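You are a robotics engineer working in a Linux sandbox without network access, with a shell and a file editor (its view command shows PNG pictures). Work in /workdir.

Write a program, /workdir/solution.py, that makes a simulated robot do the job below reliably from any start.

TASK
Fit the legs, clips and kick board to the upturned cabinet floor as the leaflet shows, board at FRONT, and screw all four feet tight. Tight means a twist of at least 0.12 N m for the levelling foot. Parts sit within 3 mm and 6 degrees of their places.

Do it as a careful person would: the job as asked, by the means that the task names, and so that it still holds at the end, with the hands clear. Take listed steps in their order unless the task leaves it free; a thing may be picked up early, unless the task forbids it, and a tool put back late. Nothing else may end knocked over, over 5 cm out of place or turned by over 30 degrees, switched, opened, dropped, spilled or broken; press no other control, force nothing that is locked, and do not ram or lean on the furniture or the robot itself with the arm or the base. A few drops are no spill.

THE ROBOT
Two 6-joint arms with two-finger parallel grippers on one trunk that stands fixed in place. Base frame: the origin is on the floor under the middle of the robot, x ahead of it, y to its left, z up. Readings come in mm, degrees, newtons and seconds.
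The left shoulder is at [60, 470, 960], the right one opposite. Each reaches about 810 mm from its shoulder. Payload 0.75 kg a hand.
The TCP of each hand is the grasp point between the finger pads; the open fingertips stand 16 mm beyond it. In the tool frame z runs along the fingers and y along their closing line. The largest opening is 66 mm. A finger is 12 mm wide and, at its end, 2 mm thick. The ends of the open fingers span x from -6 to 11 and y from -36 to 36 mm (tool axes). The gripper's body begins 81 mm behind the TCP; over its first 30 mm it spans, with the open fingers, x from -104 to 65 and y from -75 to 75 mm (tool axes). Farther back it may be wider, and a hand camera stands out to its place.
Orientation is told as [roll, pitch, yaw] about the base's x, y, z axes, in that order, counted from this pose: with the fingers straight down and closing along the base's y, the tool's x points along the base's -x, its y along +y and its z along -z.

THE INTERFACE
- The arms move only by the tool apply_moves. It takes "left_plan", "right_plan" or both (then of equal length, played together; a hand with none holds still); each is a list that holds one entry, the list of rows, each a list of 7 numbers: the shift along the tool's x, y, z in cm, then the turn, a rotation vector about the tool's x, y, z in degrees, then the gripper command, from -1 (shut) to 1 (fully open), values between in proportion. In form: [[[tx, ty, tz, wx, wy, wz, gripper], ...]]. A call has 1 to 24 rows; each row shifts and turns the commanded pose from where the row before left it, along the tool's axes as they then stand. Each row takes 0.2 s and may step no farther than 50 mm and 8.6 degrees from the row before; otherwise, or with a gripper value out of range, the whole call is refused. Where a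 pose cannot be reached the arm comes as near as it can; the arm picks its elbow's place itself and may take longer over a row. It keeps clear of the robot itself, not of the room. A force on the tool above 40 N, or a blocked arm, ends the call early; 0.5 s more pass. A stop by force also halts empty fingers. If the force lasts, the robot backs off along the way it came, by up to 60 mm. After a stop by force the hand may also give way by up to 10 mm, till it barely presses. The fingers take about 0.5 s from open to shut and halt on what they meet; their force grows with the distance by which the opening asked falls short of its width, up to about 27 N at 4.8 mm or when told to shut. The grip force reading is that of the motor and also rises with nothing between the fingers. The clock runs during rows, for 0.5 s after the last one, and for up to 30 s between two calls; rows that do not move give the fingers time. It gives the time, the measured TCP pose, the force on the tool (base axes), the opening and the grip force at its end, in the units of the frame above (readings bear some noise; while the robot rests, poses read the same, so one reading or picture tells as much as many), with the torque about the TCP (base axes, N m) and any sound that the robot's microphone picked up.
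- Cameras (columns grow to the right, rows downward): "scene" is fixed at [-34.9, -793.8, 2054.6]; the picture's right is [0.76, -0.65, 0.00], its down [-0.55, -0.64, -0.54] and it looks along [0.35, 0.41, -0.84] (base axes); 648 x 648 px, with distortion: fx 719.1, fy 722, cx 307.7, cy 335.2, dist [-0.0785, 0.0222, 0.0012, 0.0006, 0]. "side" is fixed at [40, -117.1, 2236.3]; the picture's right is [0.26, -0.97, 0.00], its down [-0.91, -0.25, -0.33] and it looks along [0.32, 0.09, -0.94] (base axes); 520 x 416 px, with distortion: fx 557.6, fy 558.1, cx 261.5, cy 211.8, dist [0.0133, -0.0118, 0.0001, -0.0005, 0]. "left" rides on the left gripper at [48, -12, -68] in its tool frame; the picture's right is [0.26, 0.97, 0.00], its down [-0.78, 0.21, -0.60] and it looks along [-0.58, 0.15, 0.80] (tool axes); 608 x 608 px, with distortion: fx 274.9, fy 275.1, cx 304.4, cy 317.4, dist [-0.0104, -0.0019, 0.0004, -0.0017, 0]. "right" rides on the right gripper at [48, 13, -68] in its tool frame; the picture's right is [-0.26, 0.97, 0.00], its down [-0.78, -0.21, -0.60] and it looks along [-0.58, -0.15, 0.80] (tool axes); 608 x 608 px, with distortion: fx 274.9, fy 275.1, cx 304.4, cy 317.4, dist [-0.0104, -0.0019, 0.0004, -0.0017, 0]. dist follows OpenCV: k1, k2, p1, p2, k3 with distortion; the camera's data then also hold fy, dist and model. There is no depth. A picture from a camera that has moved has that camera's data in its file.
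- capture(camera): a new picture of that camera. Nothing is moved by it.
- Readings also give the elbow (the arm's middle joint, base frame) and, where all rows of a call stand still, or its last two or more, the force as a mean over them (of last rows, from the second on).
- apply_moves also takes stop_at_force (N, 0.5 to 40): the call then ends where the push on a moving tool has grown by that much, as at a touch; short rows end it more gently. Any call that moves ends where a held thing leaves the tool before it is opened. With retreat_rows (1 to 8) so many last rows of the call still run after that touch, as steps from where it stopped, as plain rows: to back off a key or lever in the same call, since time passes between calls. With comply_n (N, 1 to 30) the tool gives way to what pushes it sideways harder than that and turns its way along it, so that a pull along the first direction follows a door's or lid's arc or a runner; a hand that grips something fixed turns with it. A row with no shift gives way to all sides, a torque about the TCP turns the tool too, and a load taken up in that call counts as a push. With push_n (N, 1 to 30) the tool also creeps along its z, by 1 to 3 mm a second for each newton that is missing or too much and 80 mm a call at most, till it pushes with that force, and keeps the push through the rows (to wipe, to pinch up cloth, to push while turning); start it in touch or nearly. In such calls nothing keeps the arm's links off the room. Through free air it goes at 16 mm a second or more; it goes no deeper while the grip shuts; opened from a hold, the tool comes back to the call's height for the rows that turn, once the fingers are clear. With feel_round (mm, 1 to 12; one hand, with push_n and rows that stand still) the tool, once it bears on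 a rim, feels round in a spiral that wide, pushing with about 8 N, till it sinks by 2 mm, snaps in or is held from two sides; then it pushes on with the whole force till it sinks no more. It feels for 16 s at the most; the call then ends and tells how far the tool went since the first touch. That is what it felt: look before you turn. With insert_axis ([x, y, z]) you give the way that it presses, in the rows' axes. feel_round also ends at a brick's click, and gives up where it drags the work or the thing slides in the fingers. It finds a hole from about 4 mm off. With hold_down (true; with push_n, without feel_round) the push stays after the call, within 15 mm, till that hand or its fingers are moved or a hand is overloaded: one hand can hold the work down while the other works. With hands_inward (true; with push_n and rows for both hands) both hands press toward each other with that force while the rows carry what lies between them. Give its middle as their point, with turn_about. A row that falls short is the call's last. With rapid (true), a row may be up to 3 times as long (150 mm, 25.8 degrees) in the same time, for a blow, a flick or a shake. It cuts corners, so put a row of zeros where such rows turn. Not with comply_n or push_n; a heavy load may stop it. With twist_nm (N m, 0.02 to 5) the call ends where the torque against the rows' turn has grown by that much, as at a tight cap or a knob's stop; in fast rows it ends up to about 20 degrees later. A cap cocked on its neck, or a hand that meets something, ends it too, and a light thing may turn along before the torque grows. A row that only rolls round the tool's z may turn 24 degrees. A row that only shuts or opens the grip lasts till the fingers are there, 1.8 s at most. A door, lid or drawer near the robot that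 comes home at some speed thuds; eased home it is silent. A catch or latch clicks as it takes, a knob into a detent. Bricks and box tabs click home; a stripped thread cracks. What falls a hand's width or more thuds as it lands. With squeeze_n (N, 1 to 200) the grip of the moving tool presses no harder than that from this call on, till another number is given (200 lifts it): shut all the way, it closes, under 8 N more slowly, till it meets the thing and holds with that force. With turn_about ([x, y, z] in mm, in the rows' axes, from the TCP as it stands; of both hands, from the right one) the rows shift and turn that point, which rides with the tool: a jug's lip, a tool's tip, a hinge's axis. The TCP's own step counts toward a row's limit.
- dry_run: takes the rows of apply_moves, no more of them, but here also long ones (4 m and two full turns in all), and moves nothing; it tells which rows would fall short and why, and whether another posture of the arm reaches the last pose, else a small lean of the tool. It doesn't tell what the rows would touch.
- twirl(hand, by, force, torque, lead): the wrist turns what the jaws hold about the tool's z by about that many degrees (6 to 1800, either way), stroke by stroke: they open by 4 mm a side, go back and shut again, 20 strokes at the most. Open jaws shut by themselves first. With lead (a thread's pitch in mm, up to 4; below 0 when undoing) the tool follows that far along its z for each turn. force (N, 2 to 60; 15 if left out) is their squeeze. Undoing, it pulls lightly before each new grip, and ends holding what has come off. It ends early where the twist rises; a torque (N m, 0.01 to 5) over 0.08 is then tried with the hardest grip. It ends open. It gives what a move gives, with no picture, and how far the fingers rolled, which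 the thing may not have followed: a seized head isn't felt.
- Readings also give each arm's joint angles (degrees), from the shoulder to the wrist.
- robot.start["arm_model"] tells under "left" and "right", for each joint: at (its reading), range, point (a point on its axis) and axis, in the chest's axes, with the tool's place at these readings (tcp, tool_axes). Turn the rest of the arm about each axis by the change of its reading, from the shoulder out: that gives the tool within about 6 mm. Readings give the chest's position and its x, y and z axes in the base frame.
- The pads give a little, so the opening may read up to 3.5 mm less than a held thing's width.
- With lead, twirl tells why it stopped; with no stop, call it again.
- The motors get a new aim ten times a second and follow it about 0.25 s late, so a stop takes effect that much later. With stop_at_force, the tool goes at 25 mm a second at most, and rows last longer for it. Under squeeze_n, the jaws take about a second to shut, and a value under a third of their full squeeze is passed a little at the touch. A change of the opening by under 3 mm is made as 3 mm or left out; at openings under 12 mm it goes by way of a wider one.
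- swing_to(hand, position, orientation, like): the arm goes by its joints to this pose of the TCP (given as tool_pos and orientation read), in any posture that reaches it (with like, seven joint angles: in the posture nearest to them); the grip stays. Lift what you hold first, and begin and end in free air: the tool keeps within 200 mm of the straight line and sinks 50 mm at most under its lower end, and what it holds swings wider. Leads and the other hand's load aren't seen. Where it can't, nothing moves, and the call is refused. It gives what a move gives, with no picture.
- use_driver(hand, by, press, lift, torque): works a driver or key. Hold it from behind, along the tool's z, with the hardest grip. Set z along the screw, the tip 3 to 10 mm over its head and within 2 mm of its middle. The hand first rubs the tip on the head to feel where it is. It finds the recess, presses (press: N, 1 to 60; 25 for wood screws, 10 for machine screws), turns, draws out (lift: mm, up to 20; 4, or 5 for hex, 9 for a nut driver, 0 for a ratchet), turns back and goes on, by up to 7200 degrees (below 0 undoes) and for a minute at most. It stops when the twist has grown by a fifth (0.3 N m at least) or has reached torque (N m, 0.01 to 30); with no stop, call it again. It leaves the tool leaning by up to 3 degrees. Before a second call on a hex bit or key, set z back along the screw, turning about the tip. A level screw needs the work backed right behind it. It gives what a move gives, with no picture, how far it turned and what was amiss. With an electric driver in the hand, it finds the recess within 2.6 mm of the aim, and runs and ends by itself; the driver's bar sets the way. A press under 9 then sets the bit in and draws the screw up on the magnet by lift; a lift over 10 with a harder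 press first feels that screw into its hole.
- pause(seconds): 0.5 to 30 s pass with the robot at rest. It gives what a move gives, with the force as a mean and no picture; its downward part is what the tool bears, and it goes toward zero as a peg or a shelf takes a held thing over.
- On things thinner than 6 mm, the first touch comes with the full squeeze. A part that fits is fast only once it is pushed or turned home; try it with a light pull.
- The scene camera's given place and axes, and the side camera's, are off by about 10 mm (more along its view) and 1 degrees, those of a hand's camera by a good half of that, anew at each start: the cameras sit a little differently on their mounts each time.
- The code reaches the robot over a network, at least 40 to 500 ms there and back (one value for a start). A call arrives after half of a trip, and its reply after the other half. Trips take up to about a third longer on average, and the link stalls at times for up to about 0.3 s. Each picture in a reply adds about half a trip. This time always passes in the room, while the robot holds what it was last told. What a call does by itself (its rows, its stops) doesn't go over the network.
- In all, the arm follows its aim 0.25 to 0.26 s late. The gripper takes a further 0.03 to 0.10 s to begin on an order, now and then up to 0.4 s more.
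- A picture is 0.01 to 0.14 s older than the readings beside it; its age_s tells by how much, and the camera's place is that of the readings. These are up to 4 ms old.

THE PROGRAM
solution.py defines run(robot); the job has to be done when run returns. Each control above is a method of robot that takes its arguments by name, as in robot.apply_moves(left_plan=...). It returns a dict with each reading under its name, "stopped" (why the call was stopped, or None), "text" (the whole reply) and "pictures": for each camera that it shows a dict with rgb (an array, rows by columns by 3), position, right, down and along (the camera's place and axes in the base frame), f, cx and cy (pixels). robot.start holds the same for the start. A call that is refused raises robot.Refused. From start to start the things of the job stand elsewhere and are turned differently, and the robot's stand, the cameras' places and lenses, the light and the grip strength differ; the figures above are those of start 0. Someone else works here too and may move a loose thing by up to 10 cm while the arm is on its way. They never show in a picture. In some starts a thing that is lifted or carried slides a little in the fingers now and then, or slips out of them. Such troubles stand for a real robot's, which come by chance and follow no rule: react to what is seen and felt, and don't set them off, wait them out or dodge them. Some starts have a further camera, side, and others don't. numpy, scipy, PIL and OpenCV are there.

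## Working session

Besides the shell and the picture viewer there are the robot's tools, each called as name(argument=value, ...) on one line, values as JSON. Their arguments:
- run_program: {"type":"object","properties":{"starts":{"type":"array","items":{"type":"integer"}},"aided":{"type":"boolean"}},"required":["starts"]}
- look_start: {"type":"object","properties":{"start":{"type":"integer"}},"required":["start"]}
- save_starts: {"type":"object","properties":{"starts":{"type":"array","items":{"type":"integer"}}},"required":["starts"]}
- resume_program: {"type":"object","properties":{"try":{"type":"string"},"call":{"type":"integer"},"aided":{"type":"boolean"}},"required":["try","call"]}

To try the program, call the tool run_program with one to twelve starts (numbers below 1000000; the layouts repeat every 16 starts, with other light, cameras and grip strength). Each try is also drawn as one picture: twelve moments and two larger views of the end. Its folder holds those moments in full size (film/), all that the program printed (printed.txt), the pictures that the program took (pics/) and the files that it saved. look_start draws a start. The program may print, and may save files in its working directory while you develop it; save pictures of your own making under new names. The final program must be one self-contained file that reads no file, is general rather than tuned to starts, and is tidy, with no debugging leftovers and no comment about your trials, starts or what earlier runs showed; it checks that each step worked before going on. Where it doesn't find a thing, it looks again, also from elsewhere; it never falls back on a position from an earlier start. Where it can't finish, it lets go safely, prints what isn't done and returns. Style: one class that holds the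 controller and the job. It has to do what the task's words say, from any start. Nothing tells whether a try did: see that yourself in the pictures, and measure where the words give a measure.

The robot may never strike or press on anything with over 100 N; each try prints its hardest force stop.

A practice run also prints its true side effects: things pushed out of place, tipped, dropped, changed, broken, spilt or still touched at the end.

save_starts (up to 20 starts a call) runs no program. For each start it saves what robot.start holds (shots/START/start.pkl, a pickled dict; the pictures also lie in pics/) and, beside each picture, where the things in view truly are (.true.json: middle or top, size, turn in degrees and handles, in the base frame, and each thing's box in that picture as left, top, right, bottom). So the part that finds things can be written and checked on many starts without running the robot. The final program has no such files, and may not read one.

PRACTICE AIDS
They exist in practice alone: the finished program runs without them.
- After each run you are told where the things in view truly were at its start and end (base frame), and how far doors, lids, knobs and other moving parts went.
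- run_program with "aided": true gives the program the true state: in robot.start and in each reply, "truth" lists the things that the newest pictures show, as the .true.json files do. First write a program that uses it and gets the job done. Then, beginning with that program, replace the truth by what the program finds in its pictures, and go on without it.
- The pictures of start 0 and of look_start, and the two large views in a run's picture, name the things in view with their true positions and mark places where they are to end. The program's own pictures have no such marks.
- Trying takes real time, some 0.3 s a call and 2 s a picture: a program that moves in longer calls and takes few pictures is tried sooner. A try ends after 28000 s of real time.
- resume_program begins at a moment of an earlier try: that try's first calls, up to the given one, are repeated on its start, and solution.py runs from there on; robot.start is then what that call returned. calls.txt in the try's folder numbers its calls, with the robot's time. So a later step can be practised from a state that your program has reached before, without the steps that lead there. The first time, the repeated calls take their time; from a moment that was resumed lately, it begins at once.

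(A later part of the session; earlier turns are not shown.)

```bash
cd /workdir; cat src/70_planning.py
```

```text
    # ------------------------------------------------------------ planning

    def obstacles(self, without=None):
        return ([(thing.kind, self.pose_of(thing)) for thing in self.things if thing is not without]
                + [('table', pose((0, 0, TABLE_Z)))]
                + [('leaflet', self.pose_of(panel) @ LEAFLET) for panel in self.all_of('panel')])

    def room(self, arm, tools, opening, obstacles, load=()):
        """The gaps that the hand and the points of its load leave to each obstacle at each pose."""
        points = np.vstack([hand_points(opening), np.reshape(load, (-1, 3))])
        cloud = (points @ tools[:, :3, :3].transpose(0, 2, 1) + tools[:, None, :3, 3]).reshape(-1, 3)
        return np.array([gaps(kind, T, cloud).reshape(len(tools), -1).min(1) for kind, T in obstacles])

    def strain(self, arm, tools, tilt):
        """A cost for each tool pose: of nearing the joints' limits, of a twisted wrist, of another tilt."""
        e, fingers = arm.errors, tools[:, :3, 2]
        q = inverse(arm.shoulder + e[:3], tools @ inv(twist(e[12:18]))) - e[3:9] - (0, e[9], e[10], 0, 0, 0)
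        spare = np.minimum(q - JOINT_LOW, JOINT_HIGH - q) / JOINT_EASE
        outward = unit((tools[:, :3, 3] - HAND * fingers - arm.shoulder) * (1, 1, 0))
        twisted = np.degrees(np.arccos((np.cross(tools[:, :3, 1], (0, 0, 1)) * outward).sum(1).clip(-1, 1)))
        tilted = np.degrees(np.arccos(-fingers[:, 2].clip(-1, 1)))
        cost = (5 * np.exp(-spare.clip(-1)).sum(1) + (twisted / 50) ** 2 + ((tilted - tilt) / 20) ** 2
                + (tools[:, 2, 1] / 0.15) ** 2)
        return np.where((spare.min(1) > -0.5) & (twisted < 150), cost, np.inf)

    def grips_of(self, thing):
        return (PARTS if stands(self.pose_of(thing)) else FALLEN)[thing.kind].grips

    def grip_costs(self, arm, thing, T, rough=False):
        """The cost of each grip on the thing at pose T; a rough one leaves the surroundings out."""
        part, own = PARTS[thing.kind], self.grips_of(thing)
        tools = T @ own.poses
        cost = np.full(tools.shape[:2], np.inf)
        usable = (tools[..., 2, 2] < -0.4) & (np.abs(tools[..., 2, 1]) < 0.45)
        cost[usable] = self.strain(arm, tools[usable], part.tilt)
        usable = cost < 20
        if usable.any() and not rough:
            room = self.room(arm, tools[usable], part.opening, self.obstacles(thing))
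            around = self.room(arm, tools[usable], part.opening, [(thing.kind, T)])[0]
            cost[usable] += np.where((room.min(0) > 3) & (around > 3), crowding(room), np.inf)
        return np.where(usable, cost + own.cost, np.inf)

    def family_costs(self, thing, T, rough=False):
        """For both arms, the least cost among grips that differ only by a turn that doesn't matter."""
        costs = np.array([self.grip_costs(arm, thing, T, rough) for arm in self.arms])
        if not stands(T):
            costs[:] = costs.min(1, keepdims=True)
        return costs.reshape(2, 360 // PARTS[thing.kind].period, -1).min(1)

    def table(self):
        """The outline of the table as far as it was seen bare."""
        bare = cv2.morphologyEx(self.bare, cv2.MORPH_OPEN, np.ones((7, 7), np.uint8))
        count, labels = cv2.connectedComponents(cv2.dilate(bare, np.ones((9, 9), np.uint8)))
        widest = np.argmax(np.bincount(labels[bare > 0], minlength=count))
        corners = [apply(self.pose_of(panel), HULLS['panel'])[:, :2] for panel in self.all_of('panel')]
        points = np.vstack([GRID[(labels == widest) & (bare > 0)], MIDDLE, *corners])
        return cv2.convexHull(points.astype(np.float32))

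    def spots(self, thing):
        """Poses on the panel and on the table at which the thing would stand firmly, or lie if it isn't upright."""
        panel, table, here = self.pose_of(self.panel), self.table(), self.pose_of(thing)
        base = dict(board=block([0], (-50, 50), [0]), clip=block((0, -20), [0], [0])).get(thing.kind, np.zeros((1, 3)))
        stances = [(np.eye(4), PARTS[thing.kind].yaws, 20, base)]
        if not stands(here):
            stances += [(stance, range(0, 360, 360 if on_end(stance) else 30), 40, block((-30, 30), [0], [0]))
                        for stance in FALLEN[thing.kind].poses]
        elif PARTS[thing.kind].period == 360:
            stances.append((np.eye(4), [yaw_of(inv(panel) @ here)], 20, base))
        for stance, yaws, pace, base in stances:
            for spot in (upright(p, yaw) for p in block(range(-205, 120, pace), range(-340, 341, pace), [0])
                         for yaw in yaws):
                if (np.abs(apply(spot, base)) <= (118 if thing.kind == 'board' else 108, 125, 0)).all():
                    yield panel @ raised(spot, PANEL_TOP) @ stance
                elif all(cv2.pointPolygonTest(table, p[:2].tolist(), True) > 30 for p in apply(panel @ spot, base)):
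                    yield panel @ spot @ stance

    def is_free(self, thing, T, reserved=()):
        hull = apply(T, HULLS[thing.kind])
        hull[:, 2] = hull[:, 2].clip(hull[:, 2].min() + 8)
        return all(gaps(kind, other, hull).min() > 6 for kind, other in self.obstacles(thing) + list(reserved))

    def plan_route(self, thing, goal, tried=()):
        """The first carry on the thing's best way to the goal, which may lead over spots between;
        holds that were tried at the goal before are less welcome."""
        places, own = [self.pose_of(thing), goal], self.grips_of(thing)
        costs = np.array([self.family_costs(thing, T) for T in places])
        costs[1] += np.resize([8.0 * blind + 2 * tried.count(k) for k, blind in enumerate(own.blind)], costs.shape[2])
        if costs[0].min() < np.inf and costs.sum(0).min() >= DETOUR + 2 * costs.min((1, 2)).sum():
            places += self.spots(thing)
            costs = np.array(list(costs) + [self.family_costs(thing, T, True) + 1.5 for T in places[2:]])
        costs, checked = costs.reshape(len(places), -1), {0, 1}
        while True:
            cost, choice, route = cheapest_route(costs)
            if cost == np.inf:
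                return Record(cost=cost)
            if checked.issuperset(route):
                break
            k = next(k for k in route if k not in checked)
            costs[k] = self.family_costs(thing, places[k]).ravel() if self.is_free(thing, places[k]) else np.inf
            checked.add(k)
        side, family = divmod(choice, costs.shape[1] // 2)
        families = costs.shape[1] // 2 if stands(places[0]) else len(own.cost)
        alike = self.grip_costs(self.arms[side], thing, places[0]).reshape(-1, families)[:, family % families]
        grip = own.poses.reshape(-1, families, 4, 4)[np.argmin(alike), family % families]
        return Record(cost=cost, arm=self.arms[side], grip=grip, hold=family % len(own.cost),
                      spot=places[route[0]] if route else None)

    def hold_costs(self, arm, places):
        """The cost of bringing the thing in the hand to each of these poses."""
        part, tools = PARTS[arm.held.kind], np.array(places) @ inv(arm.held.local)
        cost = self.strain(arm, tools, np.degrees(np.arccos(-tools[:, 2, 2].clip(-1, 1))))
        usable = cost < 30
        if usable.any():
            room = self.room(arm, tools[usable], part.opening, self.obstacles(arm.held))
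            cost[usable] += np.where(room.min(0) > 1, crowding(room), np.inf)
        return np.where(cost < 30, cost, np.inf)

    def best_like(self, arm, place):
        """Of the poses on the panel that are as good as this one, the best for the thing in the hand,
        and its cost; on its side, the thing is to lie between level fingers."""
        closing = np.degrees(np.arctan2(*arm.held.local[1, :2]))
        turns = range(0, 360, PARTS[arm.held.kind].period) if on_end(place) else (closing, closing + 180)
        alike = np.array([place @ upright((0, 0, 0), turn) for turn in turns])
        cost = self.hold_costs(arm, self.pose_of(self.panel) @ alike)
        return alike[np.argmin(cost)], cost.min()

    def plan_view(self, point, things):
        """The arm and its pose from which most is seen of these things around a point."""
        best, view = Record(cost=np.inf), read_picture(self.robot.start['pictures']['left'])
        hide_fingers(view, self.arms[0].mount, FULL_OPENING)
        for arm in self.arms:
            bearing = np.degrees(np.arctan2(*(point - arm.shoulder)[1::-1]))
            tools = np.array([hand_pose(point, bearing + turn, tilt) @ pose((-12, 0, -distance))
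                              for turn in (-60, -30, 0, 30, 60) for tilt in (0, 15, 30, 45) for distance in (75, 115)])
            room = self.room(arm, tools, FULL_OPENING, self.obstacles())
            costs = np.where(room.min(0) > 12, self.strain(arm, tools, 20), np.inf) + arm.parked
            for cost, tool in zip(costs[costs < 6], tools[costs < 6]):
                back = inv(tool @ arm.mount)
                scene = [(thing.kind, back @ self.pose_of(thing)) for thing in things + self.things]
                cost += sum(400 / (10 + len(contour(view, scene, i).points)) for i in range(len(things)))
                if cost < best.cost:
                    best = Record(cost=cost, arm=arm, tool=tool)
        return best

    def plan_strokes(self, foot):
        """The arm, its grip on the foot and the widest good range of headings for turning it."""
        axis = upright(apply(self.pose_of(self.panel), (*foot.local[:2, 3], FOOT_END)))
        best = Record(cost=np.inf)
        for arm in self.arms:
            costs = self.grip_costs(arm, foot, axis)
            for span in range(2, 15):
                windows = np.array([np.roll(costs, k, 0) for k in range(span + 1)])
                total = (windows.max(0) + windows.mean(0)) / 2 + 45 / span
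                first, variant = np.unravel_index(np.argmin(total), total.shape)
                if total[first, variant] < best.cost:
                    best = Record(cost=total[first, variant], arm=arm, first=10 * first, span=10 * span,
                                  grip=PARTS['foot'].grips.poses[0, variant])
        return best

    def travel(self, arm, goal, opening=None):
        """Goes up, across at the lowest height that clears everything, and down to the goal."""
        start, obstacles = self.pose_of(arm), self.obstacles(arm.held)
        load = apply(arm.held.local, HULLS[arm.held.kind]) if arm.held else ()
        for height in np.arange(min(start[2, 3], goal[2, 3]), TABLE_Z + 330, 15).tolist() + [TABLE_Z + 330]:
            up, over = (raised(T, max(0, height - T[2, 3])) for T in (start, goal))
            corner = self.joints_for(arm, up)
            across = self.arc(arm, corner, self.joints_for(arm, over))
            tools = np.array([self.true_tool(arm, q) for q in [corner] + across])
            if self.room(arm, tools, FULL_OPENING, obstacles, load).min() > 22:
                break
        rise = self.line(arm, start, up) + [corner] if up[2, 3] > start[2, 3] else []
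        sink = [across[-1]] + self.line(arm, over, goal) if over[2, 3] > goal[2, 3] else []
        arm.trim = np.zeros(6)
        self.follow(arm, rise + across + sink, opening)
```

```bash
cd /workdir; cat src/80_handling.py
```

```text
    # ------------------------------------------------------------ finding the parts

    def park(self, arm):
        if not arm.parked:
            self.travel(arm, hand_pose((260, 450 * arm.outward, 1040), 0, 0))
            arm.parked = True

    def use(self, arm):
        for other in self.arms:
            if other is not arm:
                self.park(other)

    def view_from(self, arm, position, heading, tilt):
        self.use(arm)
        self.travel(arm, hand_pose(np.multiply(position, (1, arm.outward, 1)), heading * arm.outward, tilt),
                    None if arm.held else FULL_OPENING)
        return self.capture(arm)

    def lacking(self):
        return [kind for kind, count in COUNTS.items()
                if sum(thing.fitted or not thing.doubt for thing in self.all_of(kind)) < count]

    def survey(self):
        """Finds where each hand's camera truly sits, and what is on the table."""
        for arm in self.arms:
            self.take_over(arm)
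        studied = []
        for arm in self.arms:
            self.set_fingers(arm, FULL_OPENING)
            first = self.capture(arm)
            views = [self.view_from(arm, *place) for place in SURVEY]
            arm.mount = calibrate_mount(views + [first], arm.told_mount)
            log('mount', arm.side, untwist(inv(arm.told_mount) @ arm.mount))
            for view in views:
                self.study(arm, view, self.lacking() or ['clip'])
                studied.append((arm, arm.q, view))
            self.moved_to(arm, self.read_pose(arm.side))
        self.bare[:] = 0
        for arm, q, view in studied:
            self.map_table(view, self.true_tool(arm, q) @ arm.mount)
        self.search(COUNTS)
        self.surveyed = True
        checkpoint(self, 'surveyed')

    def search(self, needed):
        """Looks for lacking parts around where one was last missed, and everywhere for a needed one."""
        def remoteness(arm, place):
            in_view = np.multiply(place[0][:2], (1, arm.outward)) + (30, 0)
            return np.linalg.norm(in_view - self.lost_at) + 60 * arm.parked

        places = sorted(((arm, place) for arm in self.arms for place in SEARCH), key=lambda pair: remoteness(*pair))
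        fresh, self.sought_at = self.lost_at is not self.sought_at, self.lost_at
        for k, (arm, place) in enumerate(places):
            if not set(self.lacking()) & set(COUNTS if fresh and k < 4 else needed):
                return
            log('search', self.lacking())
            self.study(arm, self.view_from(arm, *place), self.lacking())

    # ------------------------------------------------------------ handling the parts

    def approach(self, arm, thing, grip):
        """Looks at the thing from above its grip; False if it isn't as the plan took it to be."""
        part, planned = PARTS[thing.kind], self.pose_of(thing)
        self.use(arm)
        self.travel(arm, raised(planned @ grip, part.hover), part.opening)
        self.look(arm, ('leg', 'foot', 'clip'))
        if not (self.knows(thing) and self.seen(thing) and max(thing.share, thing.trust) > 0.56):
            self.forget(thing)
            self.disproved.append(planned)
            raise Setback(f'a {thing.kind} is not where it was')
        change, tool = untwist(inv(planned) @ self.pose_of(thing)), self.pose_of(thing) @ grip
        room = self.room(arm, tool[None], part.opening, self.obstacles(thing)).min()
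        log('   approach', change, room)
        return np.linalg.norm(change[:3]) < 12 and np.linalg.norm(change[3:]) < 8 and room > 1.5

    def grasp(self, arm, thing, grip):
        """Takes hold of the thing from above its grip."""
        part, seen = PARTS[thing.kind], self.pose_of(thing)
        self.settle(arm, raised(seen @ grip, part.hover), 2.5, 8, 2)
        self.sink(arm, raised(seen @ grip, 5))
        self.look(arm)
        if self.missed(thing) or not self.knows(thing):
            raise Setback(f'a {thing.kind} is not between the fingers')
        if thing.kind == 'leg':
            grip = upright((0, 0, 0), yaw_of(inv(self.pose_of(thing)) @ seen)) @ grip
        self.settle(arm, self.pose_of(thing) @ grip, 1.0, 1.5)
        self.set_fingers(arm, 0, squeeze_n=200)
        log('   width', self.width(arm), self.reading[arm.side + '_grasp_force'])
        if not part.widths[0] < self.width(arm) < part.widths[1]:
            self.forget(thing)
            raise Setback(f'the fingers did not close on a {thing.kind}')
        self.reparent(thing, arm)
        self.loosen(thing, (0.4, 2, 0.4, 1, 1, 1), self.pose_of(arm))
        ends = [(0, y, grip[2, 3]) for y in ((-40, 40) if thing.kind == 'board' else [0])]
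        self.constrain(thing, lambda T: apply(T, ends)[:, 1], [0.4] * len(ends))
        arm.held, thing.fitted = thing, False

    def lift(self, arm):
        self.rise(arm, 12)
        self.look(arm)

    def tool_at(self, arm, place, height):
        """The tool's pose at which the thing in the hand is this high over a place on the panel."""
        return raised(self.pose_of(self.panel) @ place, height) @ inv(arm.held.local)

    def carry(self, arm, place, height):
        """Brings the thing in the hand over a place, with a first look from above all that stands there."""
        self.check_reach(arm, self.tool_at(arm, place, 0))
        clear = max(height, 120 - place[2, 3])
        self.travel(arm, self.tool_at(arm, place, clear))
        self.look(arm, at_panel=True)
        if clear > height:
            self.shift(arm, self.tool_at(arm, place, height))
            self.look(arm, at_panel=True)

    def release(self, arm, height=30):
        thing = arm.held
        self.relax(arm)
        self.reparent(thing, self.panel)
        arm.held = None
        self.set_fingers(arm, PARTS[thing.kind].opening)
        self.loosen(thing, (0.7, 0.7, 1, 2, 2, 1.5))
        self.loosen(self.panel, (0.5, 0.5, 0, 0, 0, 0.2))
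        self.rise(arm, height)

    def land(self, arm, place, push, slack):
        """Pushes the thing in the hand home and lets go; it may stop short if it sank in the fingers."""
        for force in (push, 2 * push + 3):
            left = self.press(arm, self.tool_at(arm, place, 0), force)
            if left < 2.5:
                break
        if left > slack:
            raise Setback(f'a {arm.held.kind} does not come down')
        self.loosen(arm.held, (0, 0, max(left, 0), 0, 0, 0))
        self.release(arm)

    def set_down(self, arm, spot):
        """Stands the thing in the hand at a spot that is given on the panel."""
        thing = arm.held
        self.carry(arm, spot, 20)
        self.settle(arm, self.tool_at(arm, spot, 8), 2, 4)
        self.land(arm, spot, 1, 16)
        self.lay(thing, spot)
        if apply(spot, HULLS[thing.kind])[:, 2].min() < PANEL_TOP / 2:
            self.reparent(thing, None)
        self.look(arm)

    def put_aside(self, arm):
        """Stands the thing in the hand at a good spot nearby; if the grip doesn't allow that, lays it down."""
        def remoteness(spot):
            return np.linalg.norm(spot[:3, 3] - here) / 60 + 15 * (not stands(spot))

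        here = self.pose_of(arm.held)[:3, 3]
        if self.panel.doubt:
            self.rise(arm, max(0, TABLE_Z + 150 - here[2]))
            self.search(['panel'])
            self.use(arm)
        panel, best = self.pose_of(self.panel), Record(cost=np.inf)
        seats = [(step.kind, panel @ step.place) for step in self.steps]
        for spot in sorted(self.spots(arm.held), key=remoteness):
            if remoteness(spot) < best.cost and self.is_free(arm.held, spot, seats):
                place, cost = self.best_like(arm, inv(panel) @ spot)
                if cost + remoteness(spot) < best.cost:
                    best = Record(cost=cost + remoteness(spot), place=place)
        if best.cost == np.inf:
            raise Setback(f'there is no room for a {arm.held.kind}')
        self.set_down(arm, best.place)

    def offset(self, step, thing):
        """The step's place, turned as the thing is where that doesn't show, and the thing's twist from it."""
        T, period = inv(self.pose_of(self.panel)) @ self.pose_of(thing), PARTS[step.kind].period
        place = step.place @ upright((0, 0, 0), period * round(yaw_of(T) / period) * (period < 360))
        return place, untwist(inv(place) @ T)

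    def threaded(self, step, thing):
        """Whether the thing is past all that it may catch on, if not quite in the step's place."""
        return np.abs(self.offset(step, thing)[1][:3]).max() < 7 and stands(self.pose_of(thing))

    def choose(self, step):
        """The loose part that is easiest to bring to the step's place, with its first carry."""
        def rank(thing):
            T = self.pose_of(thing)
            here, there = self.family_costs(thing, T), self.family_costs(thing, goal)
            effort = min((here + there).min(), here.min() + min(there.min(), 100) + 2 * DETOUR)
            return gaps(thing.kind, T, goal[None, :3, 3])[0] > 30, stands(T), effort

        goal = self.pose_of(self.panel) @ step.place
        known = sorted(self.all_of(step.kind), key=lambda thing: (not thing.fitted, thing.doubt, -thing.trust))
        loose = [thing for thing in known[:COUNTS[step.kind]] if not (thing.fitted or thing.doubt)]
        for thing in sorted(loose, key=rank):
            plan = self.plan_route(thing, goal, step.tried)
            if plan.cost < np.inf:
                return thing, plan
        raise Setback(f'no {step.kind} can be brought to its place')

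    def fetch(self, step):
        """Gets a part into a hand that can put it in; gives that arm and the pose to bring it to."""
        for _ in range(8):
            thing, plan = self.choose(step)
            log('plan', step.name, self.pose_of(thing)[:3, 3], plan.arm.side, plan.cost, 'tilt', np.degrees(np.arccos(-plan.grip[2, 2])), 'z', plan.grip[2, 3], None if plan.spot is None else untwist(inv(self.pose_of(self.panel)) @ plan.spot))
            place = step.place if plan.spot is None else inv(self.pose_of(self.panel)) @ plan.spot
            if self.approach(plan.arm, thing, plan.grip):
                self.grasp(plan.arm, thing, plan.grip)
                if plan.spot is None and self.threaded(step, thing):
                    return plan.arm, self.offset(step, thing)[0]
                self.lift(plan.arm)
                place, cost = self.best_like(plan.arm, place)
                log('   like', cost)
                if cost == np.inf:
                    self.put_aside(plan.arm)
                elif plan.spot is None:
                    step.tried.append(plan.hold)
                    return plan.arm, place
                else:
                    self.set_down(plan.arm, place)
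        raise Setback(f'no {step.kind} came to hand')

    def lower(self, arm, place, top, ahead):
        """Lowers the thing in the hand past a height at which it may catch, that far toward FRONT
        from its place; gives the place, turned as it went in."""
        part, angle = PARTS[arm.held.kind], 0.5 if arm.held.kind == 'board' else 1
        for x, y, turn in (retry for retry in RETRIES if part.wiggle or not retry[2]):
            aim = pose((1.7 * x - ahead, 1.7 * y, 0)) @ place @ upright((0, 0, 0), part.wiggle * turn)
            self.shift(arm, self.tool_at(arm, aim, top + 7), 10)
            self.look(arm, at_panel=True)
            self.settle(arm, self.tool_at(arm, aim, top + 5), 0.6 + ahead / 4, 2.5, angle)
            if any(self.press(arm, self.tool_at(arm, aim, top - 8), push) < 4 for push in (1, 6)):
                return place @ upright((0, 0, 0), part.wiggle * turn)
            self.relax(arm)
            self.loosen(self.panel, (0.5, 0.5, 0, 0, 0, 0.2))
            self.loosen(arm.held, (0.3, 0.1, 0.3, 0.3, 1, 0.3), self.pose_of(arm))
            self.loosen(arm.held, (0, 0, 1.5, 0, 0, 0))
        raise Setback(f'a {arm.held.kind} does not go in')

    def in_place(self, step, thing):
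        """Whether the thing was last seen in the step's place; if so, it counts as fitted there."""
        if not self.knows(thing) or thing.doubt:
            return False
        if thing.parent is not self.panel:
            self.reparent(thing, self.panel)
        (place, error), (*sideways, upward, angle) = self.offset(step, thing), PARTS[step.kind].limits
        log('   offset', step.name, error, thing.share, thing.points)
        turned = np.linalg.norm(error[3:5] if step.kind in ('leg', 'foot') else error[3:])
        aside = np.linalg.norm(error[:2] / np.add(sideways, 0.1 * step.failures))
        pinned = step.kind == 'clip' and any(other.thing for other in self.steps if other.kind == 'board')
        thing.fitted = aside < 1 and error[2] < upward and turned < angle + 6 * pinned
        if thing.fitted:
            self.constrain(thing, lambda T: untwist(inv(place) @ T), SEATED[step.kind])
        return thing.fitted

    def inspect(self):
        """Takes a fresh look at the clips and the board, and opens again the steps whose parts are
        out of place; once a foot is on, the clips are held fast by it."""
        footed = any(step.thing for step in self.steps if step.kind == 'foot')
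        steps = [step for step in self.steps
                 if step.thing and (step.kind == 'board' or step.kind == 'clip' and not footed)]
        for step in steps:
            step.thing.fitted = False
        for step in self.steps:
            if step.thing and step.kind in DISTURBED:
                self.loosen(step.thing, DISTURBED[step.kind])
        for clip in [step for step in self.steps if step.thing and step.kind == 'clip']:
            things = [clip.thing] + [step.thing for step in steps if step.kind == 'board']
            plan = self.plan_view(apply(self.pose_of(self.panel) @ clip.place, (-EYE, 0, 14)), things)
            if plan.cost == np.inf:
                raise Setback(f'no hand can look at the {clip.name}')
            log('inspect', plan.arm.side, plan.cost)
            self.use(plan.arm)
            self.travel(plan.arm, plan.tool, FULL_OPENING)
            self.look(plan.arm, at_panel=True)
        for step in steps:
            if not self.in_place(step, step.thing):
                step.thing, step.done, step.failures = None, False, step.failures + step.done

    def eyes_off(self):
        """By how much the eyes of both clips lie off their places."""
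        return np.mean([apply(step.thing.local, (-EYE, 0, 0)) - apply(step.place, (-EYE, 0, 0))
                        for step in self.steps if step.kind == 'clip'], 0) * (1, 1, 0)

    def put_in(self, step):
        arm, place = self.fetch(step)
        thing, part = arm.held, PARTS[step.kind]
        checkpoint(self, 'held ' + step.name)
        if not self.threaded(step, thing):
            aim = pose(self.eyes_off()) @ place if step.kind == 'board' else place
            self.carry(arm, aim, part.catches[0][0] + 20)
            for catch in part.catches:
                aim = self.lower(arm, aim, *catch)
            place = place if step.kind == 'board' else aim
        elif step.kind == 'board':
            self.guide(arm, self.tool_at(arm, place, 2))
        if self.miss(arm, self.tool_at(arm, place, 0))[1] > 14:
            self.sink(arm, self.tool_at(arm, place, 8))
        self.land(arm, place, part.push, part.slack)
        if step.kind == 'board':
            step.thing = thing
            self.inspect()
        else:
            self.loosen(thing, (0, 0, 4 if step.kind == 'foot' else 1, 0, 0, 0))
            self.look(arm, at_panel=True)
            step.thing = thing if self.in_place(step, thing) else None
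        if step.thing is None:
            raise Setback(f'the {step.name} does not sit right')

    def screw(self, step):
        """Turns a foot down in strokes until it is seen to be down and has stopped the hand twice."""
        foot, plan = step.thing, self.plan_strokes(step.thing)
        if plan.cost == np.inf:
            raise Setback(f'no hand can turn the {step.name}')
        arm, axis = plan.arm, step.place[:2, 3]
        log('strokes', arm.side, plan.cost, plan.first, plan.span, 'tilt', np.degrees(np.arccos(-plan.grip[2, 2])))

        def tool(turned, lead=0.0):
            middle = apply(self.pose_of(self.panel), (*axis, foot.local[2, 3] - lead * turned / 360))
            return upright(middle, plan.first - turned) @ plan.grip

        def stroke(start, end, pace, lead=0.0):
            return [self.joints_for(arm, tool(angle, lead))
                    for angle in np.linspace(start, end, int(abs(end - start) / pace) + 2)[1:]]

        self.use(arm)
        self.travel(arm, raised(tool(0), 30), FULL_OPENING)
        self.look(arm)
        self.settle(arm, raised(tool(0), 30), 2.5, 8, 2)
        self.sink(arm, raised(tool(0), 3))
        self.look(arm)
        turned, idle, stops = 0, 0, 0
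        while turned < 2200 and foot.doubt < 2:
            last = stops or foot.local[2, 3] < FOOT_END + 0.8 + PITCH * plan.span / 360
            self.settle(arm, tool(0), 1.5, 1.8, 3)
            self.set_fingers(arm, 0, 5, squeeze_n=TIGHTENING if last else RUNNING)
            log('   width', self.width(arm), self.reading[arm.side + '_grasp_force'])
            if abs(self.width(arm) - 50) > 5:
                break
            path = stroke(0, min(plan.span, 44) if stops else plan.span, 4 if last else 7, PITCH)
            stopped = 'torque grew' in self.follow(arm, path, push=1.5 if last else 2.5, twist_nm=TIGHT)
            angle = -wrapped(yaw_of(self.pose_of(arm) @ inv(tool(0))))
            log('   stroke', angle, np.array(self.miss(arm, tool(angle))), self.width(arm), self.reading[arm.side + '_force'], self.reading[arm.side + '_ft_torque'])
            foot.local = raised(foot.local, -np.clip(foot.local[2, 3] - FOOT_END, 0, PITCH * angle / 360))
            self.follow(arm, stroke(angle, 0, 8)[:-1] + self.dip(arm, tool(0), tool(0)), FULL_OPENING)
            self.trim(arm, tool(0))
            self.loosen(foot, (0.1, 0.1, 0.6, 0.7, 0.7, 0), self.pose_of(self.panel) @ pose((*axis, SOCKET_TOP)))
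            self.constrain(foot, lambda T: (*(T[:2, 3] - axis), *T[2, :2]), (2, 2, 0.04, 0.04))
            self.loosen(self.panel, (0.4, 0.4, 0, 0, 0, 0.3))
            self.look(arm)
            down = foot.local[2, 3] < FOOT_END + 1.2
            turned, idle, stops = turned + max(angle, 50), (idle + angle) * down, (stops + stopped) * down
            log('   foot', turned, foot.local[:3, 3], lean_of(foot.local), foot.share, stops, idle)
            if down and (stops > 1 or idle > 540) and np.linalg.norm(foot.local[:2, 3] - axis) < 4:
                self.rise(arm, 30)
                return
        raise Setback(f'the {step.name} does not come tight')

    # ------------------------------------------------------------ the job

    def free(self, arm):
        """Empties a hand after a setback and lifts it clear; a part that is nearly in its place stays there."""
        if arm.held and any(self.threaded(step, arm.held) for step in self.steps if step.kind == arm.held.kind):
            self.release(arm)
        elif arm.held:
            self.put_aside(arm)
        elif not arm.parked:
            self.set_fingers(arm, max(arm.opening, min(self.width(arm) + 20, FULL_OPENING)))
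            self.rise(arm, max(0, TABLE_Z + 150 - self.pose_of(arm)[2, 3]))

    def let_down(self, arm):
        """Lowers what is still in the hand until it bears on something, and lets go."""
        if arm.held:
            lowest = apply(self.pose_of(arm.held), HULLS[arm.held.kind])[:, 2].min()
            with suppress(Setback):
                self.sink(arm, raised(self.pose_of(arm), TABLE_Z - lowest))
            self.release(arm)

    def clear_board(self):
        """Takes the board out of its place, where it would be in the way of the parts below it."""
        step = next(step for step in self.steps if step.kind == 'board')
        for board in self.all_of('board'):
            if np.linalg.norm(self.offset(step, board)[1][:2]) < 20:
                step.thing, step.done, board.fitted = None, False, False
                plan = self.plan_route(board, self.pose_of(board))
                if plan.cost == np.inf or not self.approach(plan.arm, board, plan.grip):
                    raise Setback('the board cannot be taken out')
                self.grasp(plan.arm, board, plan.grip)
                self.lift(plan.arm)
                self.put_aside(plan.arm)
                self.inspect()

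    def do(self, step):
        if not self.surveyed:
            self.survey()
        for arm in self.arms if step.failures else ():
            self.free(arm)
        self.search(('panel', step.kind) if step.failures else ['panel'])
        if not self.all_of('panel'):
            raise Setback('the panel is not found')
        if step.kind == 'clip':
            self.clear_board()
        if step.thing is None or not step.thing.fitted:
            self.put_in(step)
            checkpoint(self, step.name)
        if step.kind == 'foot':
            self.screw(step)
            checkpoint(self, 'tight ' + step.name)
            if all(other.done or other is step for other in self.steps):
                self.inspect()
        step.done = True

    def assemble(self):
        """Takes the steps in the leaflet's order, and each one again after a setback."""
        while not all(step.done for step in self.steps):
            step = next(step for step in self.steps if not step.done)
            if step.failures > PATIENCE:
                raise Setback(f'too many setbacks with the {step.name}')
            try:
                self.do(step)
            except Setback as setback:
                step.failures += 1
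                log('SETBACK', setback)
                print(f'Setback with the {step.name}: {setback}.')

    def work(self):
        """Does the job; however that ends, the hands are left empty and clear."""
        try:
            self.assemble()
        except Exception as reason:
            print(f'Gave up: {reason}.')
            for arm in self.arms:
                for action in (self.free, self.let_down):
                    with suppress(Exception):
                        action(arm)
        for arm in self.arms:
            with suppress(Setback, self.robot.Refused):
                self.park(arm)
        undone = [step.name for step in self.steps if not step.done]
        print(f'Not done: {", ".join(undone)}.' if undone else 'All parts are in place and all feet are tight.')


def run(robot):
    Fitter(robot).work()
```

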